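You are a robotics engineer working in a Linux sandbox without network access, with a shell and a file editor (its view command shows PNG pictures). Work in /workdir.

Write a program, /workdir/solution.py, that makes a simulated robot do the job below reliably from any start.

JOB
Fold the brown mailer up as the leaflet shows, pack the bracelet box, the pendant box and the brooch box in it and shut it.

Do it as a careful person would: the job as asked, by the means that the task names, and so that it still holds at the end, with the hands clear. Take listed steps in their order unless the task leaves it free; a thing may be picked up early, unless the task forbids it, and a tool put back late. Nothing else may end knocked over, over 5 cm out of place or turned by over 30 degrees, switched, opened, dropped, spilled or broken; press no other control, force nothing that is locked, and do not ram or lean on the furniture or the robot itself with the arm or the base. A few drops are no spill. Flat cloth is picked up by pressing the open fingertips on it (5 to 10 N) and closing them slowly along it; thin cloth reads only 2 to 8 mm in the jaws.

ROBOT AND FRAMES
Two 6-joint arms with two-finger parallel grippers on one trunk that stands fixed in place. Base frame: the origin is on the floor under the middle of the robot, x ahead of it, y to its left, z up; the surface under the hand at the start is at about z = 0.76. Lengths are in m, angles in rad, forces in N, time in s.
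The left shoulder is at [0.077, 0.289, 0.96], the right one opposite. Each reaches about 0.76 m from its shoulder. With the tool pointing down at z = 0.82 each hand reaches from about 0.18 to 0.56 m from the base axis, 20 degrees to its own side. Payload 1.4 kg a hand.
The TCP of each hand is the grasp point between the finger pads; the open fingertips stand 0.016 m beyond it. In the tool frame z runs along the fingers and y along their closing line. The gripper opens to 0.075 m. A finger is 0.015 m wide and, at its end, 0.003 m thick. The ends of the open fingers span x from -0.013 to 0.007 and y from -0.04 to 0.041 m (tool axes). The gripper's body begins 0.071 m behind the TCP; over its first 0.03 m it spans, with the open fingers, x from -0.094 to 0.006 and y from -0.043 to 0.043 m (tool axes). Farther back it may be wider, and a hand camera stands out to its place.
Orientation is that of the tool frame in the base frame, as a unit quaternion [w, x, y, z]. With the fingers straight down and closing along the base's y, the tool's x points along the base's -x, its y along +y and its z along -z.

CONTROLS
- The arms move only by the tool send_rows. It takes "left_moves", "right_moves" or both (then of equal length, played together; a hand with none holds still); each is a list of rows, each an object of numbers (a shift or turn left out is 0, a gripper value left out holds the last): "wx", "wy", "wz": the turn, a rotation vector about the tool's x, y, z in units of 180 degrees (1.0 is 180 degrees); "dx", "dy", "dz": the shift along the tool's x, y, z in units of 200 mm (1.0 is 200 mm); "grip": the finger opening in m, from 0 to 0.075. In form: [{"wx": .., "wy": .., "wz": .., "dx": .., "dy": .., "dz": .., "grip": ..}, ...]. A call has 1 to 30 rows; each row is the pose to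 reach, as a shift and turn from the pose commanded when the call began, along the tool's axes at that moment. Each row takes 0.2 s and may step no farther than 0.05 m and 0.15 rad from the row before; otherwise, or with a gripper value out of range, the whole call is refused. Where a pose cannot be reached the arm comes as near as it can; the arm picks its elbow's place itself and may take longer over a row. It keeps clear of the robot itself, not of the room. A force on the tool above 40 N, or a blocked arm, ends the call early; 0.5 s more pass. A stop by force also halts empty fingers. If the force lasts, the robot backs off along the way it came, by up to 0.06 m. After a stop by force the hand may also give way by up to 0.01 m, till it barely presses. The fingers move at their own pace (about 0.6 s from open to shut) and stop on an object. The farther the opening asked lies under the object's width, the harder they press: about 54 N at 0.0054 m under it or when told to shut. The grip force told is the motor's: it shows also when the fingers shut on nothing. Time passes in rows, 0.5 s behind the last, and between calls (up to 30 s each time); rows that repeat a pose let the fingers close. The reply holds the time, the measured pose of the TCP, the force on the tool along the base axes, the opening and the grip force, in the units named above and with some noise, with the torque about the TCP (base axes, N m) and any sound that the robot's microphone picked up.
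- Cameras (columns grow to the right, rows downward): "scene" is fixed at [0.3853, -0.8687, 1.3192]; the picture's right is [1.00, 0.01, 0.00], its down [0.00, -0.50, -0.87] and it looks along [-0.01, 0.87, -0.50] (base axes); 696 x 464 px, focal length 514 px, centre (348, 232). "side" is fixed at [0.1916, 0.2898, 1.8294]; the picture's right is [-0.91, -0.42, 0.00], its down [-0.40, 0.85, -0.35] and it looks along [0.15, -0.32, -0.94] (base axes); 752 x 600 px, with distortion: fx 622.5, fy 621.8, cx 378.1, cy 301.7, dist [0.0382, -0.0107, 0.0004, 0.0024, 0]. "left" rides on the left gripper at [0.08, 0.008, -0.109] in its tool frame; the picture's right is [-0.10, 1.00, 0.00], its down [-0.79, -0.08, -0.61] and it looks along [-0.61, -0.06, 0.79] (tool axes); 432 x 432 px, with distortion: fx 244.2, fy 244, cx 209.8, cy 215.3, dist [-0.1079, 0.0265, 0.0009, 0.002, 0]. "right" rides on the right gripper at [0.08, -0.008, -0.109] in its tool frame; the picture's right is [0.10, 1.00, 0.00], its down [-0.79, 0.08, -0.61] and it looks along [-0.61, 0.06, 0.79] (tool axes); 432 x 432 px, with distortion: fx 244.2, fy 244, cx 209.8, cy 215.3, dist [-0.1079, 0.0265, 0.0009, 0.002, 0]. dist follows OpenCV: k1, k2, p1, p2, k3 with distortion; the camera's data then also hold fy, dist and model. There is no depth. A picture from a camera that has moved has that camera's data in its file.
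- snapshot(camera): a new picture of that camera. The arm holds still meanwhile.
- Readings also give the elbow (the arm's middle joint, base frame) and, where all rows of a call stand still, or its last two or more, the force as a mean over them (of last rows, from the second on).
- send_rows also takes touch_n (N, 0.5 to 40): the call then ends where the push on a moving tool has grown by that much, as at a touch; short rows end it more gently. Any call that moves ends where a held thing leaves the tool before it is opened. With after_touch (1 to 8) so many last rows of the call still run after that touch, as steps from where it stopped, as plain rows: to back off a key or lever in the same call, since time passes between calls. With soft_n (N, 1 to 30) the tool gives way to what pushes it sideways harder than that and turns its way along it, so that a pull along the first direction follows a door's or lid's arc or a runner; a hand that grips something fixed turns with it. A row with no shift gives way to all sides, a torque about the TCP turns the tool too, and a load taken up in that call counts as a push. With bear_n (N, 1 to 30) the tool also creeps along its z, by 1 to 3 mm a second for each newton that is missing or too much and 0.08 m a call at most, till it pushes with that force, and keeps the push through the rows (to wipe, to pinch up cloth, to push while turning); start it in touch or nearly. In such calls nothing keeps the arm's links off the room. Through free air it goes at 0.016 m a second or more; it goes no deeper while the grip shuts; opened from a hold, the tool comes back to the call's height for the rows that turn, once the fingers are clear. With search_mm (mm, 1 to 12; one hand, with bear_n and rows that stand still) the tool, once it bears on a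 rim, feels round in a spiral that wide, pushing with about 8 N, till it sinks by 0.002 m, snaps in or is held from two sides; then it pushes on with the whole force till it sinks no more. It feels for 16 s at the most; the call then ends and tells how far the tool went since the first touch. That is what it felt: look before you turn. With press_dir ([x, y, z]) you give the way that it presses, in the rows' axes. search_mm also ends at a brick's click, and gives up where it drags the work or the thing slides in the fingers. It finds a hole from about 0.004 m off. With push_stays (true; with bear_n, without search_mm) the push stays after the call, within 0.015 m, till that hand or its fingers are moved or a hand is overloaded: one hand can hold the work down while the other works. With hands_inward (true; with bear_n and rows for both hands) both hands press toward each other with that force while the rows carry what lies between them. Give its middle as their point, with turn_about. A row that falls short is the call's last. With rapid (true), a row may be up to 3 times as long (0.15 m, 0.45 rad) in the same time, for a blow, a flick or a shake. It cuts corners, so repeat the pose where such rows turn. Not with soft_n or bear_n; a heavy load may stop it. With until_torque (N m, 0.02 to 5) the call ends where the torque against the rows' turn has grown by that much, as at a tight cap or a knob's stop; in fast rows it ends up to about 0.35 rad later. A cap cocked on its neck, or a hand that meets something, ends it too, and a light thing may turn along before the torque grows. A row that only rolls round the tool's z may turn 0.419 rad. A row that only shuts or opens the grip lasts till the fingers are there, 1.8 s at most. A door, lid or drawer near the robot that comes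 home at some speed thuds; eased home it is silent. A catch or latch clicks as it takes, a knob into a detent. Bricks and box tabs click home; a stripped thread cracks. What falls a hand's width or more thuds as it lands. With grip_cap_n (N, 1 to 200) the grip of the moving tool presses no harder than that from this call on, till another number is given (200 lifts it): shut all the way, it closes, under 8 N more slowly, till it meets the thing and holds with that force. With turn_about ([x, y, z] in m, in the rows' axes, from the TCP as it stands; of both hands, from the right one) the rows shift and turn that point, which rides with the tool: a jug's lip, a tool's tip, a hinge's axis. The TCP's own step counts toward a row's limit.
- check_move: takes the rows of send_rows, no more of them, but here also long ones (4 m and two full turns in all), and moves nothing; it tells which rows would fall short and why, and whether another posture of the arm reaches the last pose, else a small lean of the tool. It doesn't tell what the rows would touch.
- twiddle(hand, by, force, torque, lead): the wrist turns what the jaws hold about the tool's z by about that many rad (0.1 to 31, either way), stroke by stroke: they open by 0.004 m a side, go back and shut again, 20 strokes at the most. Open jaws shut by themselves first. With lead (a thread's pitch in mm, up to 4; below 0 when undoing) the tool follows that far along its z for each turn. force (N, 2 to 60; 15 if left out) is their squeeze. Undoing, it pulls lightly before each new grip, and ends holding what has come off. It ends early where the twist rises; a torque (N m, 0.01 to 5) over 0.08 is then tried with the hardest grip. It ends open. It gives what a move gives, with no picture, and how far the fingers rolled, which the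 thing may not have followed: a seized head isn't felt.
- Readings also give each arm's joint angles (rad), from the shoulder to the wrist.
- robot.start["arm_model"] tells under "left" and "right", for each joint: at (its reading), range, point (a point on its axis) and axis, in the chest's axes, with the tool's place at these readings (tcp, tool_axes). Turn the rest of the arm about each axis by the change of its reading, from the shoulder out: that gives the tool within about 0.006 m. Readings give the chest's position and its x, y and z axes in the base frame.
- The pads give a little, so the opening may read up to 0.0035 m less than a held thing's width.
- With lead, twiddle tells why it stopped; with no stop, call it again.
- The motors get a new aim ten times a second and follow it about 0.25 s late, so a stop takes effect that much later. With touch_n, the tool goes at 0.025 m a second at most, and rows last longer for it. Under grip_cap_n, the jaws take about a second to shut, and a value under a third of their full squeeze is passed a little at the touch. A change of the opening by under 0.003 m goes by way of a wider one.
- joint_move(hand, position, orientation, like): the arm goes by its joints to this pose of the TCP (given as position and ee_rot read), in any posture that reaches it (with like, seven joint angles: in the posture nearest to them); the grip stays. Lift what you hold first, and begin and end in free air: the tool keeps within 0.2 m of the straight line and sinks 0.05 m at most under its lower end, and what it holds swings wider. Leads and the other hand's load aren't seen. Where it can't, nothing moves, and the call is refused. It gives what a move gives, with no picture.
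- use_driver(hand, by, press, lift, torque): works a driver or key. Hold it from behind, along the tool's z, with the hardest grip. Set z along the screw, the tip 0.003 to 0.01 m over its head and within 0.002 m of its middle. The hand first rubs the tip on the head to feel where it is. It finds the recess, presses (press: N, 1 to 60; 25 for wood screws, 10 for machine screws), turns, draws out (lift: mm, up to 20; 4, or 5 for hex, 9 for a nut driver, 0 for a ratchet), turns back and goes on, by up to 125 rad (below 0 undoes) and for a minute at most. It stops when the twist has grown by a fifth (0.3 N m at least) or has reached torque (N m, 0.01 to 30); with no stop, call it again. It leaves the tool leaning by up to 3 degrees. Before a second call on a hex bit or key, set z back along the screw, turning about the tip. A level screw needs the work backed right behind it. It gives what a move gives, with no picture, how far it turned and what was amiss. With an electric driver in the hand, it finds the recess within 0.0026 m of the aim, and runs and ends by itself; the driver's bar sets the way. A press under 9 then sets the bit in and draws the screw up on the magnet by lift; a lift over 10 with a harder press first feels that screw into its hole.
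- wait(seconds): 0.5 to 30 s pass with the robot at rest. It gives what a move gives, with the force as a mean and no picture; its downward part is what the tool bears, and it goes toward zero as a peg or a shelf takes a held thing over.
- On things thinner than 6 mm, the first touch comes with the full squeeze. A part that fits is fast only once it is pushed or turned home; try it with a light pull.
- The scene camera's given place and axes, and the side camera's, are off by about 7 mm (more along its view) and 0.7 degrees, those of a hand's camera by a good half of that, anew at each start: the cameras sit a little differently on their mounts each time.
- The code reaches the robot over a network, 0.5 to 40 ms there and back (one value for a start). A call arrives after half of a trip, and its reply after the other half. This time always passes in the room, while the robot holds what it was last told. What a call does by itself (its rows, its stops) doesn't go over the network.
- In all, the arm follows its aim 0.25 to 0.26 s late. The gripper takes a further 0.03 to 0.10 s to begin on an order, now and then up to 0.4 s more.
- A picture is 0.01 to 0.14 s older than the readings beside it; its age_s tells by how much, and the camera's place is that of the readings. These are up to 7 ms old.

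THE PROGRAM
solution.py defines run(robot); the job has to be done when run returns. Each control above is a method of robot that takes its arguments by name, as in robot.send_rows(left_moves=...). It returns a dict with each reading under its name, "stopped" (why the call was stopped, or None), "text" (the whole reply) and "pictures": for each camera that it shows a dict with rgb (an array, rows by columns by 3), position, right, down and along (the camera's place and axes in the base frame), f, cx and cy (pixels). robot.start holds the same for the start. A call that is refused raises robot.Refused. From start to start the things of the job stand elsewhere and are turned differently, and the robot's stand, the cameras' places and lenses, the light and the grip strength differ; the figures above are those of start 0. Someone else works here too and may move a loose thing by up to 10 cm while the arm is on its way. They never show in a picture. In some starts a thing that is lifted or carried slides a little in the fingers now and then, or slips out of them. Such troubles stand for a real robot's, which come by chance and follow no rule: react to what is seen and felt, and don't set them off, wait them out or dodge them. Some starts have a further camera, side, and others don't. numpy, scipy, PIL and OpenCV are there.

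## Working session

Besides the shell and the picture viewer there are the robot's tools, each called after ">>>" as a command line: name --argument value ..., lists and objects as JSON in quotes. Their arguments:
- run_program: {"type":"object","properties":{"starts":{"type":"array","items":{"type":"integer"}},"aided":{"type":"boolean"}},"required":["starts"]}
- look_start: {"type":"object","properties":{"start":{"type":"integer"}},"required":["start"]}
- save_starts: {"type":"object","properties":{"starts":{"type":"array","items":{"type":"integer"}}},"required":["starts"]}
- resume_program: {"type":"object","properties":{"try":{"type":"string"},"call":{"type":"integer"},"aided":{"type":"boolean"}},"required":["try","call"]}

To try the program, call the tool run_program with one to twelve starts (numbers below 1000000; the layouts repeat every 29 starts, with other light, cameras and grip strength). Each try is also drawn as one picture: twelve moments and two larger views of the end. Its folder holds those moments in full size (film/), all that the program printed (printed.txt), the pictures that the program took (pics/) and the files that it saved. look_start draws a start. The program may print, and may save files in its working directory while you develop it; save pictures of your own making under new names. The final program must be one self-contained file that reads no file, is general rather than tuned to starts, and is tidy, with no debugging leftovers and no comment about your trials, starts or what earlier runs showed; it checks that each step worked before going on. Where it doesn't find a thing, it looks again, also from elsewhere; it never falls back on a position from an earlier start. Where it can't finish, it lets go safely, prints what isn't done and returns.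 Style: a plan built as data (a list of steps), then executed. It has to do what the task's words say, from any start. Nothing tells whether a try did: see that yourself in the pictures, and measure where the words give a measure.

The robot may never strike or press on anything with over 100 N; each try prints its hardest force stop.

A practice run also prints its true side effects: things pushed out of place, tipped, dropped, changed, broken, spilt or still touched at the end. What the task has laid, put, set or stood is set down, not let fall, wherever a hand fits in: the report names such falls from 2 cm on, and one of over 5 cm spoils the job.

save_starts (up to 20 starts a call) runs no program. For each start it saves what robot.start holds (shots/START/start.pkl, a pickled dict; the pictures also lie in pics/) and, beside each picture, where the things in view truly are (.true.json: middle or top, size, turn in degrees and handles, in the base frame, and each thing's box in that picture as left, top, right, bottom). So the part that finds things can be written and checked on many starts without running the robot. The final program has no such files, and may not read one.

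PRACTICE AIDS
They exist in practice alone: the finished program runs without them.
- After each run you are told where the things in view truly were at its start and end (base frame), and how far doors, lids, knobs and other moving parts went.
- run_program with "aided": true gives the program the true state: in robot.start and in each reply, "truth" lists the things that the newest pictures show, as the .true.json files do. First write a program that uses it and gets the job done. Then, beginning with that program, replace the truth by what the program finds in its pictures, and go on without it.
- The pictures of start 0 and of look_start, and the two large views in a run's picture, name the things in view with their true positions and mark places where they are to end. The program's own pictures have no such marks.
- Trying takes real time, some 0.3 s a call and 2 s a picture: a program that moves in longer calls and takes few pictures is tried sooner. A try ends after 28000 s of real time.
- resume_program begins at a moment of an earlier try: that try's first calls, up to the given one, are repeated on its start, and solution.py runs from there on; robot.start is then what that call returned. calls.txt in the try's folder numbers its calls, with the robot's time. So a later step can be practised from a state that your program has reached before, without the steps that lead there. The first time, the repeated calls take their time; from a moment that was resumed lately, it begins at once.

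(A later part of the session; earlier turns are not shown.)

```bash
cd /workdir; cat src/d_motion.py
```

```text
# ---------------------------------------------------------------- moving without bumping into things

ROW_TIME = 0.2
NOWHERE = np.array([3000.0, 0, 0])
ROBOT_BODY = [((-150, -470, 800), (165, 470, 858)), ((-40, -40, 850), (40, 40, 1600)),
              ((10, 250, 850), (125, 350, 1000)), ((10, -350, 850), (125, -250, 1000))]
BOX_SIZES = {"bracelet box": (150, 42, 19), "pendant box": (80, 54, 19), "brooch box": (54, 54, 19)}


def tight(room, least, plenty):
    """0 where there is plenty of room, 1 where there is just enough, and more below that."""
    return np.maximum((plenty - room) / (plenty - least), 0) ** 2


def pointing(roll, lean, towards):
    """Tool axes: fingers down, rolled, and with the wrist leaning towards that compass direction."""
    return turn(spin(turn(EZ, towards), EY), lean) @ turn(EZ, roll) @ DOWN


def tip_at(R, point, tip=TIP):
    return pose(R, point - spin(R, tip))


@dataclass
class Stroke:
    """The ways in which a hand could make one movement; poses and forces are in the mailer's frame."""
    side: str
    poses: np.ndarray  # ways x moments x 4 x 4
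    cost: np.ndarray
    gaps: np.ndarray = 0.0
    forces: np.ndarray = 0.0
    angles: dict = field(default_factory=dict)
    touches: tuple = ()
    shifts: np.ndarray = field(default_factory=pose)  # where the mailer has got to at each moment

    def __post_init__(self):
        moments = self.poses.shape[-3]
        self.shifts = np.broadcast_to(self.shifts, (moments, 4, 4))
        self.gaps = np.broadcast_to(self.gaps, moments).astype(float)
        self.forces = np.broadcast_to(self.forces, (moments, 3)).astype(float)

    def way(self, index):
        return replace(self, poses=self.poses[index], cost=self.cost[index])

    def after(self, moment):
        return Stroke(self.side, self.poses[moment:], self.cost, self.gaps[moment:], self.forces[moment:])


class Rig:
    """The two arms and what is known about the things around them."""

    def __init__(self, robot):
        self.robot = robot
        self.reply = robot.start
        self.arms = {side: Arm(side) for side in SIGN}
        self.random = np.random.default_rng(0)
        self.place = NOWHERE
        self.angles = {name: 0.0 for name in PANELS if name != "floor"}
        self.boxes = {}
        self.carried = {}
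        for side in SIGN:
            self.take_readings_as_aim(side)

    @property
    def frame(self):
        return placed(*self.place)

    def read_pose(self, side):
        w, x, y, z = self.reply[f"{side}_ee_rot"]
        return pose(Rotation.from_quat([x, y, z, w]).as_matrix(), np.multiply(self.reply[f"{side}_position"], 1000))

    def read_joints(self, side):
        return self.arms[side].ik(self.read_pose(side))

    def read_force(self, side):
        """The push of that hand on its work, in the mailer's axes."""
        return -spin(inv(self.frame), self.reply.get(f"{side}_mean force", self.reply[f"{side}_force"]))

    def read_gap(self, side):
        return self.reply[f"{side}_opening"] * 1000

    def hand(self, side):
        """Where that hand is, in the mailer's frame."""
        return inv(self.frame) @ self.arms[side].true(self.read_joints(side))

    def take_readings_as_aim(self, side):
        arm = self.arms[side]
        arm.aim, arm.force = self.read_pose(side), np.zeros(3)
        arm.pose = arm.true(self.read_joints(side))

    def wait(self, seconds):
        self.reply = self.robot.wait(seconds=seconds)

    def play(self, tracks, rest=0, **options):
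        """Sends rows of motor angles and finger gaps for one or both arms, splitting rows that are too long."""
        pieces, rows = 1, {}
        for side, (q, gaps) in tracks.items():
            arm = self.arms[side]
            q = np.r_[[arm.ik(arm.aim)], np.clip(q, JOINT_LOW + .004, JOINT_HIGH - .004)]
            steps = inv(arm.fk(q[:-1])) @ arm.fk(q[1:])
            pieces = np.maximum(pieces, np.maximum(norm(steps[:, :3, 3]) / 48, norm(rotvec(steps[:, :3, :3])) / .144))
            rows[side] = np.c_[q, np.r_[arm.gap, gaps]]
        ends = np.r_[0, np.cumsum(np.ceil(pieces))]
        order = np.arange(1, ends[-1] + rest + 1)
        while len(order):
            part, moves = np.array_split(order, -(-len(order) // 30))[0], {}
            for side in tracks:
                arm = self.arms[side]
                *q, gaps = (np.interp(part, ends, column) for column in rows[side].T)
                aims = arm.fk(np.transpose(q))
                steps = inv(arm.aim) @ aims
                table = np.c_[rotvec(steps[:, :3, :3]) / np.pi, steps[:, :3, 3] / 200, np.clip(gaps / 1000, 0, .075)]
                moves[f"{side}_moves"] = [dict(zip(("wx", "wy", "wz", "dx", "dy", "dz", "grip"), row))
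                                          for row in table.tolist()]
                arm.aim, arm.gap = aims[-1], gaps[-1]
            order = order[self.send(list(tracks), len(part), **moves, **options):]

    def send(self, sides, count, **arguments):
        """Gives the number of rows that are done; card that brushes past the fingers is no reason to give up."""
        try:
            self.reply = self.robot.send_rows(**arguments)
            stop, short = self.reply["stopped"], any("out of reach" in key for key in self.reply)
        except self.robot.Refused as refusal:
            stop, short = str(refusal), True
        if short:
            for side in sides:
                self.settle(side)
        if stop: self.note(f"STOP {stop[:70]} {self.reply['left_force']} {self.reply['right_force']}")
        if stop and "left the tool" in stop and not (short or self.carried):
            for side in sides:
                self.arms[side].aim = self.read_pose(side)
            return max(int(stop.split()[3]) - 1, 0)
        if stop or short:
            for side in SIGN:
                self.take_readings_as_aim(side)
            raise Failed(f"an arm was stopped: {stop or 'out of reach'}")
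        return count

    def settle(self, side):
        """Makes the arm's aim the place where it is, after a move was cut short."""
        try:
            self.reply = self.robot.joint_move(hand=side, position=list(self.reply[f"{side}_position"]),
                                               orientation=list(self.reply[f"{side}_ee_rot"]))
        except self.robot.Refused:
            pass
        self.take_readings_as_aim(side)

    def glide(self, goals, speed=60, rest=0, **options):
        """Moves hands in step through (poses, gaps, forces) given in the mailer's frame."""
        keys, spans = {}, 1e-3
        for side, (poses, gaps, forces) in goals.items():
            arm = self.arms[side]
            poses = np.concatenate([[arm.pose], self.frame @ np.reshape(poses, (-1, 4, 4))])
            gaps = np.r_[arm.gap, np.broadcast_to(arm.gap if gaps is None else gaps, len(poses) - 1)]
            forces = np.r_[[arm.force], np.broadcast_to(spin(self.frame, forces), (len(poses) - 1, 3))]
            aims = arm.fk(arm.motor(poses, forces))
            steps = inv(aims[:-1]) @ aims[1:]
            spans = np.maximum(spans, np.max([norm(steps[:, :3, 3]) / speed, norm(rotvec(steps[:, :3, :3])) / .55,
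                                              np.abs(np.diff(gaps)) / 60], 0))
            keys[side] = poses, gaps, forces
        times = np.r_[0, np.cumsum(spans)]
        at = np.interp(np.linspace(0, times[-1], int(times[-1] / ROW_TIME) + 2)[1:], times, np.arange(len(times)))
        i = np.minimum(at.astype(int), len(spans) - 1)
        share = (at - i)[:, None]
        tracks = {}
        for side, (poses, gaps, forces) in keys.items():
            arm = self.arms[side]
            steps = inv(poses[i]) @ poses[i + 1]
            dense = poses[i] @ pose(rot(rotvec(steps[:, :3, :3]) * share), steps[:, :3, 3] * share)
            tracks[side] = (arm.motor(dense, forces[i] + (forces[i + 1] - forces[i]) * share),
                            np.interp(at, np.arange(len(gaps)), gaps))
            arm.pose, arm.force = poses[-1], forces[-1]
        self.play(tracks, rest, **options)

    def move(self, side, poses, gaps=None, forces=(0, 0, 0), **options):
        self.glide({side: (poses, gaps, forces)}, **options)

    def follow(self, stroke, part, **options):
        self.move(stroke.side, stroke.poses[part], stroke.gaps[part], stroke.forces[part], **options)

    def grip(self, side, gap, **options):
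        arm = self.arms[side]
        self.play({side: (arm.ik(arm.aim)[None], np.array([gap], float))}, rest=3, **options)

    def crowding(self, side, poses, gaps, angles=None, touches=(), shifts=np.eye(4), spare=0):
        """How cramped a hand is at each of its poses (base frame), and the balls that cover its arm there."""
        balls = self.arms[side].balls(poses, gaps)
        local = put(inv(self.frame @ shifts)[..., None, :, :], balls)
        angles = {**self.angles, **(angles or {})}
        loose = np.concatenate([card_distance(local[..., :FINGERS, :], angles, touches),
                                card_distance(local[..., FINGERS:, :], angles)], -1)
        for name, where in self.boxes.items():
            if name not in touches:
                half = np.divide(BOX_SIZES[name], 2)
                loose = np.minimum(loose, box_distance(put(inv(where), balls), -half, half))
        low = local[..., 2] - BALL_RADII
        if "table" in touches:
            low = low[..., FINGER_ENDS:]
        return (self.near_body(balls) + tight(low.min(-1), 3, 8 + spare)
                + tight((loose - BALL_RADII).min(-1), 2, 8 + spare)), balls

    @staticmethod
    def near_body(balls):
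        return tight((np.min([box_distance(balls, *box) for box in ROBOT_BODY], 0) - BALL_RADII).min(-1), 14, 26)

    @staticmethod
    def elbowing(balls, others):
        balls, others = np.float32(balls - (400, 0, TABLE)), np.float32(others - (400, 0, TABLE))
        square = ((balls ** 2).sum(-1)[..., :, None] + (others ** 2).sum(-1)[..., None, :]
                  - 2 * balls @ np.swapaxes(others, -1, -2))
        apart = np.sqrt(np.maximum(square, 0)) - np.float32(BALL_RADII[:, None] + BALL_RADII)
        return tight(apart.min((-1, -2)), 18, 35)

    def rate(self, stroke, keep=60):
        """The best ways of a stroke: their numbers, how cramped they are and the balls that they sweep."""
        moments = stroke.poses.shape[1]
        some = np.unique(np.linspace(0, moments - 1, min(moments, 14)).round().astype(int))
        poses = self.frame @ stroke.poses[:, some]
        arm = self.arms[stroke.side]
        q = arm.motor(poses, spin(self.frame, stroke.forces[some]))
        strain = tight(joint_room(q).min(1), .02, .14)
        ways = np.argsort(stroke.cost + strain)[:8 * keep]
        angles = {name: a[some] if np.size(a) == moments > 1 else a for name, a in stroke.angles.items()}
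        crowding, balls = self.crowding(stroke.side, poses[ways], stroke.gaps[some], angles, stroke.touches, stroke.shifts[some])
        aimed = arm.balls(arm.fk(q[ways, ::2]), stroke.gaps[some][::2])
        cramp = strain[ways] + crowding.max(1) + self.near_body(aimed).max(1)
        balls = np.concatenate([balls, aimed], 1)
        best = np.argsort(stroke.cost[ways] + cramp)[:keep]
        return ways[best], cramp[best], balls[best]

    def choose(self, first, *others, limit=4.0):
        """Picks a way for a stroke of one hand and for the strokes that the other hand makes meanwhile."""
        ways, cramp, balls = self.rate(first)
        total, picks = first.cost[ways] + cramp, []
        for stroke in others:
            its_ways, its_cramp, its_balls = self.rate(stroke, 30)
            pair = its_cramp + np.array([self.elbowing(its_balls[:, :, None], b).max((1, 2)) for b in balls])
            best = (pair + stroke.cost[its_ways]).argmin(1)
            pair = pair[np.arange(len(ways)), best]
            total, cramp = total + pair + stroke.cost[its_ways[best]], np.maximum(cramp, pair)
            picks.append(its_ways[best])
        best = total.argmin()
        self.cramp = cramp[best], total[best]
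        if cramp[best] > limit:
            raise Failed("there is no room for the hands")
        return [first.way(ways[best])] + [stroke.way(pick[best]) for stroke, pick in zip(others, picks)]

    def travel(self, side, goal, gap, rest=0):
        """Takes a hand through free air to a pose in the mailer's frame, round whatever is in the way."""
        arm, other = self.arms[side], self.arms[OTHER[side]]
        goal = self.frame @ goal
        low, high = JOINT_LOW + .01, JOINT_HIGH - .01
        start, end = arm.ik(arm.aim), np.clip(arm.motor(goal), low, high)
        others = other.balls(other.pose, other.gap)

        def route(bows, share):
            waves = np.sin(np.pi * share[:, None] * np.arange(1, 5))
            return np.clip(start + (end - start) * share[:, None] + waves @ bows, low, high)

        def opening(share):
            return np.interp(share, (.25, .75), (arm.gap, gap))

        share = np.linspace(0, 1, 26)
        bows, spread = np.zeros((4, 6)), np.array([.25, .25, .25, .3, .3, .2]) / np.arange(1, 5)[:, None]
        for attempt in range(24):
            tries = bows + self.random.normal(size=(24, 4, 6)) * spread * np.linspace(0, 1, 24)[:, None, None] ** 2
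            q = route(tries if attempt else tries[:1], share)
            poses = arm.true(q)
            cramp, balls = self.crowding(side, poses, opening(share), spare=16)
            cramp += self.elbowing(balls, others) + self.load_crowding(side, poses) + tight(joint_room(q), 0, .05)
            cramp = np.sqrt(cramp)
            excused = np.maximum(cramp[:, :1] - 6 * share, cramp[:, -1:] - 6 * share[::-1])
            worst = np.maximum(cramp - np.maximum(excused, 0), 0)
            best = (worst.max(1) + worst.mean(1) + .2 * norm(np.diff(q, axis=1)).sum(1)).argmin()
            bows = tries[best]
            if worst[best].max() < .15 + .03 * attempt:
                break
        if worst[best].max() > 1:
            raise Failed(f"there is no free way for the {side} hand")
        share = np.linspace(0, 1, 200)
        q = route(bows, share)
        steps = inv(arm.fk(q[:-1])) @ arm.fk(q[1:])
        spans = np.max([norm(steps[:, :3, 3]) / 220, norm(rotvec(steps[:, :3, :3])) / .68,
                        np.abs(np.diff(q, axis=0)).max(1) / .9], 0)
        times = np.r_[0, np.cumsum(spans + 1e-3)]
        share = np.interp(np.linspace(0, times[-1], int(times[-1] / ROW_TIME) + 2)[1:], times, share)
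        arm.pose, arm.force = goal, np.zeros(3)
        self.play({side: (route(bows, share), opening(share))}, rest)

    def load_crowding(self, side, poses):
        """How near a carried box comes to the card, the table and the robot."""
        if side not in self.carried:
            return 0
        name, held = self.carried[side]
        corners = choices((-.5, -.25, 0, .25, .5), (-.5, .5), (-.5,)).T * BOX_SIZES[name]
        points = put((poses @ held)[..., None, :, :], corners)
        room = np.min([card_distance(put(inv(self.frame), points), self.angles), points[..., 2] - TABLE - 20,
                       box_distance(points, *ROBOT_BODY[0])], 0)
        return tight(room.min(-1), 8, 30)

    def begin(self, stroke):
        self.travel(stroke.side, stroke.poses[0], stroke.gaps[0])

    def feel_down(self, side, target, depth=7):
        """Lowers the fingertips until they bear on something; gives how far above the target that was."""
        self.move(side, pose(p=6 * EZ) @ target, rest=2)
        idle = np.clip(self.read_force(side)[2], -1, 1)
        for height in np.arange(0, -depth, -1.5):
            self.move(side, pose(p=height * EZ) @ target, rest=2)
            if idle - self.read_force(side)[2] > 2.2:
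                return self.hand(side)[2, 3] - target[2, 3]
        raise Failed(f"the {side} hand feels nothing under it")

    def press(self, hold, force, sideways=0):
        """Sets the fingertips on the card and presses it to the table."""
        side, target = hold.side, hold.poses[0]
        self.travel(side, target @ pose(p=-35 * EZ), hold.gaps[0])
        height = self.feel_down(side, target, 14)
        hold.poses = pose(p=height * EZ) @ hold.poses
        hold.forces[0] = -.6 * force * EZ
        self.bear(hold, 0, -force * EZ + sideways)

    def bear(self, stroke, moment, force):
        """Corrects a stroke's push at one moment until the arm feels that force."""
        for _ in range(5):
            self.follow(stroke, moment, speed=40, rest=2)
            missing = force - self.read_force(stroke.side)
            if abs(missing[2]) < 2 and norm(missing[:2]) < 1.5:
                break
            stroke.forces[moment] += np.clip(.8 * missing, -6, 6)

    def let_go(self, *holds):
        self.glide({hold.side: (hold.poses[-1], None, (0, 0, 0)) for hold in holds}, rest=1)
        self.glide({hold.side: ([pose(p=6 * EZ) @ hold.poses[-1], hold.poses[-1] @ pose(p=-35 * EZ)], None, (0, 0, 0))
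                    for hold in holds})
```

```bash
cd /workdir; cat src/f_strokes.py src/g_job.py
```

```text
# ---------------------------------------------------------------- movements that fold card

HOLD = 19  # N with which one hand pins the card to the table
YIELD = 0.8  # N mm of moment that bend one mm of crease


def compass(vector):
    return np.degrees(np.arctan2(vector[1], vector[0]))


def swung(strokes, angles):
    """All the angles that the card goes through in these strokes."""
    return {name: np.concatenate([np.resize(stroke.angles.get(name, angles[name]), len(stroke.gaps)) for stroke in strokes])
            for stroke in strokes for name in stroke.angles}


def holding(side, spots, swings=(), on=("floor",)):
    """Shut fingertips standing on the card, clear of all that swings about meanwhile."""
    spot, roll, lean, towards = choices(range(len(spots)), range(-135, 181, 45), (0, 15, 28, 40, 50, 58), range(0, 360, 20))
    wanted = (lean > 0) | (towards == 0)
    spot, roll, lean, towards = spot[wanted].astype(int), roll[wanted], lean[wanted], towards[wanted]
    points = np.c_[np.array(spots)[spot], CARD + 2.5 * np.sin(np.radians(lean))]
    return Stroke(side, tip_at(pointing(roll, lean, towards), points)[:, None], (lean / 70) ** 2 + .1 * spot,
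                  forces=-HOLD * EZ, angles=dict(swings), touches=(*on, "table"))


def dragging(side, shifts):
    """Shut fingertips stand on the card and take it along."""
    spots = np.array([(-52, 170), (0, 240), (52, 170), (0, 170), (0, 135)]) * (1, SIGN[side])
    stand = holding(side, spots, on=("floor", *side_swings(side, 0, 0)))
    return Stroke(side, shifts @ stand.poses, stand.cost, forces=-10 * EZ, touches=stand.touches, shifts=shifts)


def facing(name, flip, tilt, slant=0.0, yaw=0.0):
    """Tool axes with the fingers closing across a flat panel's edge and the wrist tilted outwards."""
    panel = PANELS[name]
    return (turn(EZ, yaw) @ turn(panel.axis, -np.asarray(tilt)) @ turn(panel.out, slant)
            @ turn(EZ, compass(panel.axis) + flip) @ DOWN)


def on_face(name, swings, radii, along, proud=CARD / 2):
    """Points on a panel's outer face while the card swings."""
    return put(panel_frames(swings)[name], PANELS[name].point(radii, along) - np.multiply.outer(proud, EZ))


def riding(name, swings, radii, along, flip, yaw):
    """Poses of a hand whose fingers lie along both faces of a panel while the card swings."""
    return panel_frames(swings)[name] @ tip_at(facing(name, flip, 90, yaw=yaw), PANELS[name].point(radii, along), PAD)


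def prying(side, name, along, swings, radii, pushes):
    """The pad of one open finger catches a flat panel's cut edge, lifts it and goes on along its outer face."""
    panel, gap = PANELS[name], 50
    beyond, heights, tilts = np.array([(6, 35, 6), (6, 0, 6), (0, 0, 6), (0, 2, 10), (0, 4, 28)]).T
    edge = panel.point(panel.length + beyond, along) + np.outer(heights - CARD / 2, EZ)
    points = on_face(name, swings, radii, along)
    flip, slant, tilt = choices((0, 180), range(-30, 31, 10), (42, 35, 28, 23))[..., None]
    risen = np.maximum.accumulate(points[:, 2])
    tilts = np.minimum(np.r_[tilts, np.interp(risen, (10, 18, 40, 65), (34, 42, 42, 28))], tilt)
    axes = facing(name, flip, tilts, slant)
    finger = TIP + np.outer(np.sign(axes[:, 0, :, 1] @ panel.out) * gap / 2, EY)
    forces = -np.outer(np.r_[0, 0, [pushes[0]] * 3, pushes], panel.out)
    forces[1:3, 2] = -1.5, -2
    cost = ((42 - tilt) / 28) ** 2 + (slant / 25) ** 2
    return Stroke(side, tip_at(axes, np.r_[edge, points], finger[:, None]), cost[:, 0], gap, forces,
                  {name: np.r_[0 * heights, angles] for name, angles in swings.items()}, (name, "table"))


def front_raising(side):
    """Pries the front wall up and folds it far enough over to spring back upright."""
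    wall = np.array([8, 15, 22, 30, 38, 50, 65, 80, 100, 122, 140, 156])
    stroke = prying(side, "front wall", 35 * SIGN[side], {"front wall": wall}, np.interp(wall, (38, 72), (70, 59)),
                    np.interp(wall, (35, 65, 140), (7.5, 4, 2.5)))
    stroke.forces[-2:, 2] = -6, -15
    return stroke


def wing_creasing(side):
    """Pries a lid wing up far enough for its edge to stay well off the table."""
    name, wing = f"{side} lid wing", np.array([9, 17, 26, 36, 46, 57])
    return prying(side, name, 216, {name: wing}, 61, np.interp(wing, (30, 57), (7, 3)))


def back_raising(side, angles):
    """Grips a creased wing and by it folds the back wall over and the lid back."""
    name, wing = f"{side} lid wing", angles[f"{side} lid wing"]
    wall, lid, wing, radii, gaps, pushes = np.array([
        (0, 0, wing, 110, 40, 0), (0, 0, wing, 76, 30, 0), (0, 0, wing, 50, 12, 0),
        (12, 7, wing, 50, 0, 1.2), (35, 7, 20, 50, 0, 1.2), (60, 7, 15, 50, 0, 1.2), (85, 3, 15, 50, 0, 2),
        (105, -12, 10, 50, 0, 3), (125, -30, 5, 50, 0, 4), (140, -44, 0, 50, 0, 6), (154, -57, 0, 50, 0, 12),
        (135, -40, 0, 50, 0, 3), (115, -18, -6, 50, 0, 0), (88, 26, -14, 50, 0, -4),
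        (95, -8, 0, 50, 0, 0), (95, -8, 0, 50, 36, 0), (95, -8, 4, 95, 36, 0)]).T
    swings = {"back wall": wall, "lid": lid, name: wing}
    flip, first, last = choices((0, 180), range(-40, 41, 10), range(-60, 1, 10))[..., None]
    yaw = SIGN[side] * (first + (last - first) * np.minimum(np.maximum.accumulate(wall) / 85, 1))
    forces = spin(panel_frames(swings)["back wall"], EZ) * pushes[:, None]
    return Stroke(side, riding(name, swings, radii, 212, flip, yaw), (np.abs(first - last) / 30 + ((last + 25) / 50) ** 2)[:, 0],
                  gaps, forces, swings, (name, "lid", "table"))


def side_swings(side, outer, over):
    return {f"{side} outer wall": outer, f"{side} wall top": over / 2, f"{side} inner wall": over / 2}


def side_raising(side):
    """Pries a side flap up, stands its outer wall against the ears and bends the inner wall over them."""
    outer, over = np.array([(2, 4), (4, 7), (7, 11), (12, 18), (20, 22), (35, 22), (55, 20), (72, 18), (88, 18),
                            (88, 45), (88, 75), (88, 105)], float).T
    return prying(side, f"{side} inner wall", -6, side_swings(side, outer, over), np.interp(outer + over, (38, 72), (67.5, 52)),
                  np.interp(outer + over, (11, 45, 110, 180), (6, 2.5, 1.5, 0)))


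def side_rolling(side, angles):
    """One finger rolls the inner wall down while the other backs the outer wall, until they pinch both."""
    s, name = SIGN[side], f"{side} inner wall"
    outer, over = angles[f"{side} outer wall"], angles[f"{side} wall top"] + angles[name]
    outer = np.r_[outer - 8, np.linspace(outer - 8, 90, 4), [90] * 8]
    over = np.r_[[over] * 4, np.linspace(over + 10, 180, 9)]
    swings = side_swings(side, outer, over)
    points = on_face(name, swings, 45, 0, CARD / 2 + 1.5)
    points[0] += 15 * s * EY + 15 * EZ
    gaps = np.clip(108.2 + np.interp(over, (110, 150), (9, 0)) - s * points[:, 1], 9, WIDE)
    gaps[:gaps.argmax()] = gaps.max()
    flip, slant, tilt = choices((0, 180), range(-30, 31, 5), (0, 10))[..., None]
    axes = facing(name, flip, tilt * np.interp(over, (110, 165), (1, 0)), slant)
    finger = np.zeros(axes.shape[:-1]) + 14.5 * EZ
    finger[..., 1] = -s * np.sign(axes[..., 1, 1]) * (gaps / 2 + 1.5)
    cost = (slant / 30) ** 2 + (10 - tilt) / 50
    return Stroke(side, tip_at(axes, points, finger), cost[:, 0], gaps, 0, swings,
                  (*swings, f"{side} front ear", f"{side} back ear"))


def sweeping(side, name, angles, radius, along, span, leans, directions, touches, entry):
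    """Shut fingertips push on a panel's outer face and swing it through a span of angles."""
    panel = PANELS[name]
    base = panel_frames(angles)[panel.parent]
    roll, lean, towards = choices(range(-150, 181, 30), leans, directions)
    swing = np.r_[span[0], np.linspace(*span, 13)]
    fold = base @ panel.fold(swing)
    points = put(fold, panel.point(radius, along) - 3 * EZ)
    points[:, 2] = np.maximum(points[:, 2], 11)
    points[0] += spin(fold[0], entry) + 30 * EZ
    forces = spin(fold, EZ) * YIELD * np.ptp(panel.outline @ panel.axis) / radius * np.r_[0, 0, [1] * 12][:, None]
    R = pointing(roll, lean, towards)
    blunt = np.maximum(-R[:, :, 0] @ fold[-1, :3, 2], 0)
    cost = ((lean - leans[0]) / 30) ** 2 + ((towards - directions[0]) / 70) ** 2 + blunt ** 2
    return Stroke(side, tip_at(R[:, None], points), cost, 0, forces, {name: swing}, (*touches, "table"))


def ear_folding(side, end, angles):
    s, name = SIGN[side], f"{side} {end} ear"
    return sweeping(side, name, angles, 46, 76 if end == "back" else -76, (angles[name] - 20, 153), (25, 12, 35, 45),
                    np.array([90, 70, 110, 130, 150, 50]) * s, (name,), (0, 40 * s, 0))


def wall_righting(side, end, angles):
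    """Pushes a wall that leans outwards until its ears stand on the floor."""
    s, name = SIGN[side], f"{end} wall"
    return sweeping(side, name, angles, 52, 85 * s, (angles[name] - 14, 97), (35, 20, 50, 62, 75),
                    np.array([90, 70, 110, 130, 150]) * s, (name,), (0, 45 * s, 0))


def wall_holding(side, swings=()):
    """The fingers come down over the finished side wall and grip it."""
    flip, yaw, along = choices((0, 180), range(-50, 51, 10), (-25, -40, -5))[..., None]
    name = f"{side} outer wall"
    poses = pose(p=-3.4 * SIGN[side] * EY) @ riding(name, {name: 90}, 60, along[..., None], flip, yaw) @ pose(p=np.outer((-60, 0), EZ))
    return Stroke(side, poses, ((yaw / 50) ** 2 + np.abs(along + 25) / 100)[:, 0], 34,
                  touches=(*side_swings(side, 0, 0), f"{side} front ear", f"{side} back ear"))


def flap_folding(side, angles):
    """Grips the tuck flap by a corner, twists it far over and then draws the lid upright by it."""
    name, lid, flap = "tuck flap", angles["lid"], angles["tuck flap"]
    flap = np.r_[flap, flap, np.linspace(flap, 125, 7), 100, 75, 72, 72, 72, 72]
    swings = {"lid": np.r_[[lid] * 11, 30, 3, 3, 3], name: flap}
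    flip, yaw = choices((0, 180), range(0, 81, 10))[..., None]
    poses = riding(name, {**angles, **swings}, 46, (58 + yaw[..., None] / 4) * SIGN[side], flip, yaw * SIGN[side])
    poses[:, [0, -1]] = poses[:, [0, -1]] @ pose(p=-50 * EZ)
    return Stroke(side, poses, ((yaw[:, 0] - 45) / 60) ** 2, np.r_[45, 45, [0] * 11, 35, 35], 0, swings, (name,))


def wing_rolling(side, angles):
    """One finger swings a lid wing round while the other stays behind the lid, until they pinch both."""
    name, panel = f"{side} lid wing", PANELS[f"{side} lid wing"]
    wing = np.r_[angles[name] - 20, np.linspace(angles[name] - 20, 168, 13)]
    swings = {"lid": angles["lid"] + np.interp(wing, (0, 20, 90), (0, 14, 0)), name: wing}
    points = put(panel.fold(wing), panel.point(44, 203) - 3 * EZ)
    points[0] += 40 * panel.out
    gaps = np.maximum(points[:, 2] - 1.5 + np.interp(wing, (100, 140), (10, 0)), 0)
    flip, yaw = choices((0, 180), range(-60, 11, 5))[..., None]
    axes = facing(name, flip, 90, yaw=yaw * SIGN[side] + 0 * wing)
    finger = np.zeros(axes.shape[:-1]) + (3, 0, 14.5)
    finger[..., 1] = np.sign(axes[..., 2, 1]) * (gaps / 2 + 1.5)
    poses = panel_frames({**angles, **swings})["lid"] @ tip_at(axes, points, finger)
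    return Stroke(side, poses, (yaw[:, 0] / 50) ** 2, gaps, 0, swings, (name, "lid"))


def lid_shutting(side, angles):
    """One finger curls the tuck flap under while the other lowers the lid, until the flap is behind the front wall."""
    start, flap = angles["lid"], angles["tuck flap"]
    lid = np.r_[[start] * 4, np.linspace(start, 68, 7)]
    flap = np.r_[flap - 15, np.linspace(flap - 15, 113, 4), [113] * 6]
    swings = {"lid": lid, "tuck flap": flap}
    flip, slant, first, last = choices((0, 180), range(-40, 41, 10), (0, -10, -20), (30, 20, 40))[..., None]
    tilts = start + first + (last - start - first) * (lid - start) / (68 - start)
    axes = facing("front wall", flip, tilts, slant)
    frames = panel_frames({**angles, **swings})["lid"]
    points = on_face("tuck flap", {**angles, **swings}, 38, 20 * SIGN[side], 3)
    depth = put(inv(frames), points)[:, 2] - 1.5 + np.interp(flap, (100, 113), (10, 0))
    points[0] += 25 * EZ
    gaps = depth / np.cos(np.radians(lid - tilts[0]))
    gaps[:gaps.argmax()] = gaps.max()
    finger = np.zeros(axes.shape[:-1]) + 14.5 * EZ
    finger[..., 1] = -np.sign(axes[..., 0, 1]) * (gaps / 2 + 1.5)
    cost = (slant / 35) ** 2 + ((first + 20) / 40) ** 2 + ((last - 30) / 25) ** 2
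    return Stroke(side, tip_at(axes, points, finger), cost[:, 0], gaps, 0, swings, tuple(swings))


# ---------------------------------------------------------------- the job

class Job(Watcher):
    CAP = 200
    def note(self, *a): pass

    def peek(self, *a): pass

    def trace_follow(self, stroke, cuts, **options):
        for first, last in zip(cuts, [*cuts[1:], None]):
            self.follow(stroke, slice(first, last), **options)
            self.note(f"m{last}", stroke.side, stroke.poses[first:last][-1])

    def drag(self, station):
        way = station - self.place
        way /= max(1, norm(way[:2]) / 150, abs(way[2]) / 35)
        shifts = inv(self.frame) @ placed(*(self.place + np.outer(np.linspace(0, 1.15, 6), way)).T)
        holds = self.choose(*(dragging(side, shifts) for side in SIGN))
        lengths = [norm(np.ptp(put(hold.poses, TIP), axis=0)) for hold in holds]
        for hold, force in zip(holds, 4 + 9 * np.divide(lengths, max(lengths))):
            self.press(hold, force)
            hold.forces = hold.forces[0] + .42 * force * unit(np.gradient(put(hold.poses, TIP), axis=0))
        self.glide({hold.side: (hold.poses, None, hold.forces) for hold in holds}, rest=2)
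        self.let_go(*holds)
        self.place = self.place + way
        self.note("dragged")

    def pry(self, hold, stroke):
        """Lifts an edge a little and lets it sink gently, so that it stays proud of the table for the finger to get under."""
        side, inward = stroke.side, unit(stroke.forces[3])
        self.press(hold, HOLD, -3 * inward)
        self.begin(stroke)
        height = self.feel_down(side, stroke.poses[1], 12)
        stroke = replace(stroke, poses=pose(p=height * EZ) @ stroke.poses)

        def along_edge(speed, *rows):
            out, up, push, bear = np.transpose(rows)
            self.move(side, pose(p=np.outer(up, EZ) - np.outer(out, inward)) @ stroke.poses[2],
                      forces=np.outer(push, inward) - np.outer(bear, EZ), speed=speed)

        along_edge(20, (5, 0, 0, 1.5), (0, 0, 2.5, 2), (0, 0, 4.5, 2))
        along_edge(8, (0, 1, 2.5, 0), (0, 4, 2, 0), (0, 8, 0, 0), (3, 8, 0, 0))
        self.note(f"nick {height:.1f}")
        along_edge(20, (5, 3, 0, 0), (5, 0, 0, 1.5), (0, 0, 2.5, 2), (0, 0, 7, 2))
        self.follow(stroke, slice(3, 9), speed=25)
        self.note("pry", side, stroke.poses[8])
        return stroke.after(8)

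    def expect_card_in(self, side):
        if self.read_gap(side) < 1:
            raise Failed(f"the {side} hand has no card between its fingers")

    def sweep(self, stroke, dwell=5):
        self.begin(stroke)
        self.follow(stroke, slice(1, None))
        self.wait(dwell)
        self.note("top", stroke.side, stroke.poses[-1])
        self.move(stroke.side, stroke.poses[:6:-1])

    def crease_wing(self, side="left"):
        name, pry = f"{side} lid wing", wing_creasing(side)
        spots = [(x, y * SIGN[side]) for x in (170, 150, 115, 90, 50) for y in (0, -40)]
        hold, pry = self.choose(holding(OTHER[side], spots, on=("lid", "back wall", "floor")), pry)
        caught = self.pry(hold, pry)
        self.follow(caught, slice(1, None), speed=40, rest=10)
        self.note("creased", side, caught.poses[-1])
        self.move(side, pose(p=np.outer((0, 20, 20), PANELS[name].out) + np.outer((0, 0, 25), EZ)) @ caught.poses[0])
        self.angles[name] = 22
        self.let_go(hold)
        self.note("off")

    def back_wall(self, side="left"):
        name, lift = f"{side} lid wing", back_raising(side, self.angles)
        spots = [(x, y * SIGN[side]) for y in (0, -40) for x in (-28, -38, -48)]
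        hold, lift = self.choose(holding(OTHER[side], spots, lift.angles), lift)
        self.begin(lift)
        self.press(hold, 12)
        self.follow(lift, slice(1, 3), speed=50)
        self.grip(side, 0, grip_cap_n=25)
        self.note("grip", side, lift.poses[2])
        self.expect_card_in(side)
        self.follow(lift, slice(3, 7), speed=50)
        self.note("m6", side, lift.poses[6])
        lift.forces[7:] += np.clip(lift.forces[6] - self.read_force(side), -6, 6)
        self.follow(lift, slice(7, 10), speed=50)
        self.grip(side, 0, grip_cap_n=200)
        self.note("m9", side, lift.poses[9])
        self.expect_card_in(side)
        self.bear(lift, 10, (-1, 0, -15))
        self.wait(5)
        self.note("top", side, lift.poses[10])
        self.follow(lift, slice(11, 14), speed=50, rest=8)
        self.note("back", side, lift.poses[13])
        self.follow(lift, slice(14, None))
        self.note("off")
        self.let_go(hold)
        self.angles.update({"back wall": 90, "lid": -10, name: 0, "left back ear": -30, "right back ear": -30})

    def front_wall(self, side="left"):
        pry = front_raising(side)
        spots = [(x, y * SIGN[side]) for y in (0, -20, -50) for x in (28, 40)]
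        hold, pry = self.choose(holding(OTHER[side], spots, pry.angles), pry)
        caught = self.pry(hold, pry)
        self.follow(caught, slice(1, -1), speed=40, rest=1)
        if self.read_force(side)[2] > -3:
            raise Failed("the front wall slipped off the finger")
        self.bear(caught, -1, (3, 0, -20))
        self.wait(5)
        self.note("top", side, caught.poses[-1])
        self.move(side, [*caught.poses[:3:-1], pose(p=30 * EZ) @ caught.poses[4]])
        self.note("off")
        self.let_go(hold)
        self.angles.update({"front wall": 92, "left front ear": -30, "right front ear": -30})

    def ears(self, side):
        s = SIGN[side]
        sweeps = [ear_folding(side, end, self.angles) for end in ("back", "front")]
        hold, *sweeps = self.choose(holding(OTHER[side], [(x, -145 * s) for x in (0, -20)], on=(f"{OTHER[side]} outer wall",)), *sweeps)
        self.press(hold, 14)
        for sweep in sweeps:
            self.sweep(sweep, 4)
            self.move(side, pose(p=(0, 15 * s, 45)) @ sweep.poses[7])
            self.note("off")
            self.angles.update(dict.fromkeys(sweep.angles, 88))
        self.let_go(hold)

    def right_wall(self, end, side="left"):
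        s = SIGN[side]
        hold, sweep = self.choose(holding(OTHER[side], [(x, -145 * s) for x in (0, -20)], on=(f"{OTHER[side]} outer wall",)),
                                  wall_righting(side, end, self.angles))
        self.press(hold, 14)
        self.sweep(sweep, 3)
        self.move(side, sweep.poses[1::-1])
        self.note("off")
        self.let_go(hold)

    def side_wall(self, side):
        s = SIGN[side]
        strokes = side_raising(side), side_rolling(side, side_swings(side, 35, 45))
        spots = [(x, -y * s) for y in (30, 55, 75) for x in (0, -20)]
        hold, pry, _ = self.choose(holding(OTHER[side], spots, swung(strokes, self.angles)), *strokes)
        caught = self.pry(hold, pry)
        self.trace_follow(caught, (1, 4, 7), speed=50)
        self.wait(4)
        self.move(side, caught.poses[:0:-1])
        self.truelook(())
        roll, = self.choose(side_rolling(side, self.angles))
        self.begin(roll)
        self.trace_follow(roll, (1, 5, 8, 11), speed=40)
        self.grip(side, 6)
        self.note("grip", side, roll.poses[-1])
        self.wait(2)
        self.grip(side, 30)
        self.note("open", side)
        self.move(side, pose(p=65 * EZ) @ roll.poses[-1])
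        self.truelook(())
        self.let_go(hold)
```

```bash
cd /workdir; cat dev/harness.py dev/flow1.py solution.py dev/try.py dev/build.sh dev/outs.sh; cat src/e_look.py
```

```text
import os
os.environ['OMP_NUM_THREADS']=os.environ['OPENBLAS_NUM_THREADS']='1'
import sys,pickle,time,traceback,copy
import sol
from sol import *
np.set_printoptions(precision=1,suppress=True,linewidth=200)
CEN={'floor':(0,0),'front wall':(-101.8,0),'back wall':(102.2,0),'lid':(202.2,0)}
for sd,s in SIGN.items():
    for k,v in {'front ear':(-100.8,135),'back ear':(100.8,135),'outer wall':(0,144),'wall top':(0,182.9),'inner wall':(0,221.2),'lid wing':(203.6,123.8)}.items(): CEN[f'{sd} {k}']=(v[0],v[1]*s)
def pr(*a): print(' '.join(' '.join(map(str,a)).replace('[ ','[').split()).replace('. ',' ').replace('.]',']').replace(' ]',']').replace('-0 ','0 ').replace('-0]','0]'))
def short(k): return ''.join(w[0] for w in k.split())
def describe(T):
    z=T[:3,2];lean=np.degrees(np.arccos(-z[2]));tw=compass(-z);R=turn(spin(turn(EZ,tw),EY),-lean)@T[:3,:3]
    return f"r{compass(-R[:,0]):.0f} l{lean:.0f} t{tw:.0f} @{put(T,TIP).round().astype(int)}"
def tdict(r): return {(t['name'].replace('brown mailer ','') if t['name']!='brown mailer' else 'floor'):t for t in r.get('truth') or []}
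def tplace(T,ang,guess):
    F=panel_frames(ang);K=[k for k in T if k in CEN]
    if not K: return np.array(guess,float),0
    P=np.array([put(F[k],np.r_[CEN[k],1.4]) for k in K]);Q=np.array([T[k]['centre'] for k in K])*1000
    r=least_squares(lambda x:np.r_[(put(placed(*x),P)-Q).ravel(),(x[2]-guess[2])*.01],guess,loss='soft_l1');return r.x,np.abs(r.fun).max()
class Spy:
    gauge=np.eye(4)
    def __init__(s,robot,n=0):
        s.r=robot;s.start=robot.start;s.Refused=robot.Refused;s.n=n;s.ang={};s.T={};s.take(robot.start)
    def take(s,r):
        if r.get('truth'): s.T={k:{**t,'centre':put(s.gauge,np.array(t['centre'])*1000)/1000,'yaw':t.get('yaw',0)+compass(s.gauge[:,0])} for k,t in tdict(r).items() if 'centre' in t};s.ang.update({k:t['now'] for k,t in s.T.items() if 'now' in t})
        for k,v in r.items():
            if 'sound' in k or 'heard' in k: print('   SOUND',s.n,k,v)
    def __getattr__(s,name):
        def f(**k):
            r=getattr(s.r,name)(**k);s.n+=1;s.take(r);return r
        return f
class Dev(Job):
    def __init__(s,robot,resume=None):
        sys.stdout=open('out.txt','w',buffering=1);s.log=[];s.t0=time.time();s.shown={}
        (Rig if resume else Job).__init__(s,Spy(robot))
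        if resume:
            d,n=resume;st=pickle.load(open(f'/workdir/runs/{d}/state{n}.pkl','rb'));s.robot.n=n;s.robot.ang={**st.pop('ang'),**s.robot.ang};s.__dict__.update(st);s.robot.gauge=s.gauge
    def ready(s):
        """calibrates, or takes the calibration that an earlier run made on this start"""
        st=s.robot.start;s.key='%.4f_%.4f'%tuple(st['pictures']['scene']['position'][:2]);path=f'/workdir/dev/cal/{s.key}.pkl'
        s.number=int(os.getcwd().split('start')[-1])
        if os.path.exists(path):
            c=pickle.load(open(path,'rb'));s.place=c['place'];s.scene_pose=c['scene'];s.gauge=c['gauge']
            for h in SIGN: s.arms[h].trim=c[h];s.take_readings_as_aim(h)
        else:
            s.find_blank();pr('found',s.place);s.survey()
            true=np.load('/workdir/dev/poses.npy')[s.number%29]*[1000,1000,57.296]+[0,0,.11];s.gauge=placed(*s.place)@inv(placed(*true));pr('place',s.place,'error',s.place-true)
            for h in SIGN: pr(h,(s.arms[h].trim-TRIM_MEAN)/(TRIM_SPREAD+1e-9))
            pickle.dump(dict(place=s.place,scene=s.scene_pose,gauge=s.gauge,number=s.number,**{h:s.arms[h].trim for h in SIGN}),open(path,'wb'))
        s.robot.gauge=s.gauge;import common;np.set_printoptions(precision=1,suppress=True,linewidth=200)
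        s.robot.take({'truth':list(common.load(s.number%29)[1].values())});s.trueboxes(s.robot.T)
    def view(s,cam):
        v=Job.view(s,cam);s.log.append(dict(cam=cam,tag='view',n=s.robot.n,view=copy.copy(v),truth=s.robot.T,ang=dict(s.robot.ang),place=s.place,angles=dict(s.angles)));return v
    def save(s,tag=''):
        st={k:v for k,v in s.__dict__.items() if k not in('robot','log','t0','shown')};st['ang']=s.robot.ang
        pickle.dump(st,open(f'state{s.robot.n}.pkl','wb'));print(f'== state {s.robot.n} {tag} clock {s.reply["clock"]:.0f} real {time.time()-s.t0:.0f}')
    def snap(s,cam,tag=''):
        if cam=='side':
            if 'side' in s.robot.start['pictures']: s.robot.snapshot(camera=cam)
        else: s.view(cam)
    def trueboxes(s,T):
        for k in BOX_SIZES:
            if k in T: s.boxes[k]=pose(turn(EZ,T[k]['yaw']+(90 if T[k]['size'][1]>T[k]['size'][0]+.005 else 0)),np.array(T[k]['centre'])*1000)
    def peek(s,cam): s.snap(cam,'peek')
    def truelook(s,cams=('side','scene')):
        for c in cams: s.snap(c,'look')
        s.trueboxes(s.robot.T);s.angles.update(s.robot.ang);s.place,e=tplace(s.robot.T,s.robot.ang,s.place);s.note('look')
    def look(s,*a,**k):
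        for h in SIGN: s.stand_by(h)
        s.truelook(('left','right','scene'))
    def note(s,tag,side=None,want=None):
        R=s.robot;p,e=tplace(R.T,R.ang,s.place);d=inv(s.frame)@placed(*p);o=f'{R.n} {tag}'
        if side:
            tip=put(s.hand(side),TIP);o+=f' {side[0]} tip{tip.round()} F{s.read_force(side).round()}'+(f' gap {s.read_gap(side):.1f}' if abs(s.read_gap(side)-s.arms[side].gap)>1.5 or tag.startswith('grip') else '')
            if want is not None: o+=f' lag{tip-put(want,TIP)}'
        ch={short(k):v for k,v in R.ang.items() if abs(v-s.shown.get(k,0))>.7};s.shown.update({k:v for k,v in R.ang.items() if short(k) in ch})
        pr(o,' '.join(f'{k}={v}' for k,v in ch.items()),(f'off{np.r_[d[:2,3],p[2]-s.place[2]]}' if np.abs(np.r_[d[:2,3],2*(p[2]-s.place[2])]).max()>1 else '')+(f' e{e:.0f}' if e>2 else '')+(f' TILT {R.T["floor"]["tilt"]}' if R.T.get('floor',{}).get('tilt') else ''))
    def choose(s,*a,**k):
        o=Job.choose(s,*a,**k)
        if sys._getframe(1).f_code.co_name!='stand_by': print('  plan %.2f %.2f'%s.cramp,' | '.join(x.side[0]+' '+describe(x.poses[min(1,len(x.poses)-1)]) for x in o))
        return o
    def play(s,*a,**k):
        try: Job.play(s,*a,**k)
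        finally: s.trace.append(({h:s.arms[h].aim for h in SIGN},{k:v for k,v in s.reply.items() if k not in('pictures','truth','text')}))
    trace=[]
    def do(s,f):
        try: f()
        except Failed as e: print('FAILED',s.robot.n,str(e)[:110],[f.name for f in traceback.extract_tb(e.__traceback__)][2:5])
        except Exception: traceback.print_exc(file=sys.stdout,limit=-3)
        print(f'end clock {s.reply["clock"]:.0f} real {time.time()-s.t0:.0f} cpu {time.process_time():.0f}')
        pickle.dump(s.log,open('log.pkl','wb'));pickle.dump(s.trace,open('trace.pkl','wb'))
import sys; sys.path.insert(0,'/workdir/dev')
from harness import *
def run(robot):
    j=Dev(robot)
    def go(st):
        for _ in range(3):
            w=st-j.place
            if norm(w[:2])<18 and abs(w[2])<4: return
            j.drag(np.array(st,float));j.look()
    def f():
        j.ready()
        for h in SIGN: j.park(h)
        go((368,135,23))
        j.crease_wing();j.back_wall();j.look();j.save('back')
        go((420,140,-3))
        j.front_wall();j.look();j.save('front')
        for h in SIGN: j.ears(h);j.look()
        j.save('ears')
        for e in ('back','front'):
            if j.angles[e+' wall']<0: j.right_wall(e);j.look()
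        j.save('right')
        for h in SIGN: j.side_wall(h);j.look();j.save('side')
    j.do(f)
import sys; sys.path.insert(0,'/workdir/dev')
from harness import *
def run(robot):
    j=Dev(robot,('044_start24',129))
    def f():
        for h in SIGN: j.ears(h);j.look()
        j.save('ears');pr({short(k):v for k,v in j.angles.items() if abs(v)>2})
        for h in SIGN: j.side_wall(h);j.look();j.save('side')
    j.do(f)
import sys,os,runpy;sys.path.insert(0,'/workdir/dev')
from harness import *
import harness
N=int(sys.argv[1]);os.makedirs(f'/tmp/fake_start{N}',exist_ok=True);os.chdir(f'/tmp/fake_start{N}')
import common;D,TT=common.load(N);PP=np.load('/workdir/dev/poses.npy')[N%29]*[1000,1000,57.296]
class Refused(Exception): pass
class Fake:
    Refused=Refused
    def __init__(s): s.T={h:pose(DOWN,(300,150*SIGN[h],980)) for h in SIGN};s.g={h:.075 for h in SIGN};s.t=0;s.start=D
    def rep(s):
        r={'stopped':None,'clock':s.t,'text':''}
        for h,T in s.T.items():
            x,y,z,w=Rotation.from_matrix(T[:3,:3]).as_quat();r.update({h+'_position':T[:3,3]/1000,h+'_ee_rot':[w,x,y,z],h+'_force':[0,0,0],h+'_opening':max(s.g[h],.002)})
        return r
    def send_rows(s,**k):
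        for h in SIGN:
            if h+'_moves' in k:
                m=k[h+'_moves'][-1];n=len(k[h+'_moves']);s.T[h]=s.T[h]@pose(rot(np.pi*np.array([m['wx'],m['wy'],m['wz']])),200*np.array([m['dx'],m['dy'],m['dz']]));s.g[h]=m['grip']
        s.t+=.5+.2*n;return s.rep()
    def wait(s,seconds): s.t+=seconds;return s.rep()
    def snapshot(s,camera): s.t+=1;return {'pictures':D['pictures']}
def fd(s,side,target,*a): s.move(side,target);return 0
Dev.feel_down=fd;Dev.hand=lambda s,side:inv(s.frame)@s.arms[side].pose;Dev.read_force=lambda s,side:spin(inv(s.frame),s.arms[side].force)
def ready(s):
    s.number=N;s.place=PP;s.gauge=np.eye(4);s.trueboxes(TT)
    if len(sys.argv)>2:
        for h in SIGN: s.park(h)
        for h in SIGN:
            for g in s.survey_poses(h,15): s.travel(h,g,WIDE)
            s.park(h)
Dev.ready=ready
Dev.note=lambda *a,**k:None
i0=Dev.__init__
def init(s,robot,*a,**k):
    i0(s,robot,*a,**k)
    for h in SIGN: robot.T[h]=s.arms[h].aim
Dev.__init__=init
out=sys.stdout;f=Fake();runpy.run_path('/workdir/solution.py')['run'](f);sys.stdout=out;print(open('out.txt').read(),'robot time %.0f'%f.t)
cat /workdir/src/[a-z]_*.py > /workdir/dev/sol.py
n=$(ls /workdir/runs | tail -1 | cut -c1-3); for d in /workdir/runs/${n}_*; do echo "#### $(basename $d)"; grep -E "${1:-.}" $d/out.txt | cut -c1-${2:-150}; done; date
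# ---------------------------------------------------------------- looking at the work

class Watcher(Rig):
    """Keeps track of the mailer and the boxes with the scene camera and the two hand cameras."""

    def __init__(self, robot):
        super().__init__(robot)
        pictures = robot.start["pictures"]
        self.scene_pose = stated_pose(pictures["scene"])
        for side, arm in self.arms.items():
            arm.camera = inv(self.read_pose(side)) @ stated_pose(pictures[side])
        self.casts = dict.fromkeys(("scene", *SIGN), np.ones(3))
        self.casts = {camera: self.view_of(camera, pictures[camera]).table_cast() for camera in self.casts}

    def view_of(self, camera, picture):
        balls = []
        for side, arm in self.arms.items():
            q = self.read_joints(side)
            upper_arm = put(arm.links(q)[1], choices((20,), (0,), range(-80, 250, 40)).T)
            balls += [np.c_[arm.balls(arm.true(q), self.read_gap(side)), BALL_RADII * 1.1 + 4],
                      np.c_[upper_arm, np.full(len(upper_arm), 45)]]
        if camera == "scene":
            return View(camera, picture, self.scene_pose, np.concatenate(balls), self.casts[camera])
        arm = self.arms[camera]
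        joints = arm.ik(stated_pose(picture) @ inv(arm.camera))
        view = View(camera, picture, arm.eye(joints), np.concatenate(balls), self.casts[camera])
        view.joints = joints
        return view

    def view(self, camera):
        return self.view_of(camera, self.robot.snapshot(camera=camera)["pictures"][camera])

    def park(self, side):
        s = SIGN[side]
        self.travel(side, inv(self.frame) @ pose(turn(EZ, 45 * s) @ DOWN, (235, 480 * s, 1010)), WIDE)

    def stand_by(self, side):
        """Takes a hand to where it is out of the way and its camera sees the mailer."""
        bearing, distance = choices(SIGN[side] * np.arange(60, 161, 10), (250, 290))
        poses = tip_at(pointing(bearing - 180, 10, bearing), spin(turn(EZ, bearing), np.outer(distance, EX)) + 190 * EZ)
        stroke, = self.choose(Stroke(side, poses[:, None], ((np.abs(bearing) - 115) / 40) ** 2 + distance / 200, WIDE))
        self.travel(side, stroke.poses[0], WIDE, rest=2)

    def survey_poses(self, side, count):
        """Widely differing poses, in a short order, from which that hand's camera sees much of the flat blank."""
        arm, other = self.arms[side], self.arms[OTHER[side]]
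        roll, lean, towards, x, y, distance = self.random.uniform((-180, 0, -180, -30, -90, 210), (180, 65, 180, 150, 90, 330), (1500, 6)).T
        R = pointing(roll, lean, towards)
        poses = self.frame @ tip_at(R, np.c_[x, y, 0 * x], put(arm.camera, np.outer(distance, (0, -.3, .95))))
        q = arm.motor(poses)
        cramp, balls = self.crowding(side, poses[:, None], WIDE)
        good = ((joint_room(q) > .12) & (cramp[:, 0] == 0) & ((balls[:, 0, :, 2] - BALL_RADII).min(-1) > TABLE + 80)
                & (self.elbowing(balls[:, 0], other.balls(other.pose, other.gap)) == 0))
        poses, q = poses[good], q[good]
        if len(q) < count:
            raise Failed(f"the {side} camera cannot be brought over the blank")
        picked = [0]
        while len(picked) < count:
            picked.append(norm(q[:, None] - q[picked]).min(1).argmax())
        here = arm.ik(arm.aim)
        while picked:
            nearest = picked.pop(np.abs(q[picked] - here).max(1).argmin())
            here = q[nearest]
            yield inv(self.frame) @ poses[nearest]

    def find_blank(self):
        for side in SIGN:
            self.park(side)
        scene = self.view("scene")
        rough = search_place([scene], np.array([400, 100, 0.0]), self.angles, 360, 180)
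        self.place = fit_card([scene], rough, self.angles, {}, (20, 20, 5), (.005, 4), (12, 9, 5, 3)).place

    def survey(self):
        """Calibrates both arms and all three cameras on the flat blank."""
        views = []
        for side in SIGN:
            for goal in self.survey_poses(side, 15):
                self.travel(side, goal, WIDE, rest=2)
                views.append(self.view(side))
            self.park(side)
        for reaches in ((30, 24, 18, 12, 9, 5, 3), (9, 5, 3)):
            self.place, misses = calibrate(self.arms.values(), views, self.place, reaches)
        scene = self.view("scene")
        fit = fit_card([scene], self.place, self.angles, {}, [1e-3] * 3, (.02, 15), (14, 9, 5, 3, 3))
        self.note(f"misses {np.sort(misses).round(1)} scene {fit.agreement:.2f}")
        if np.percentile(misses, 80) > 2.5 or fit.agreement < .5:
            raise Failed("the pictures of the blank disagree")
        self.scene_pose = scene.pose
```

```bash
cd /workdir; ls runs/046_start24; ls runs/046_start24/film; grep -v 'look$' runs/046_start24/printed.txt | cut -c1-220 | head -40
```

```text
calls.txt
film
film.png
log.pkl
out.txt
pics
printed.txt
solution.py
state176.pkl
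state214.pkl
trace.pkl
00_241s.png
01_241s.png
02_269s.png
03_286s.png
04_314s.png
05_332s.png
06_355s.png
07_375s.png
08_417s.png
09_437s.png
10_489s.png
11_498s.png
```

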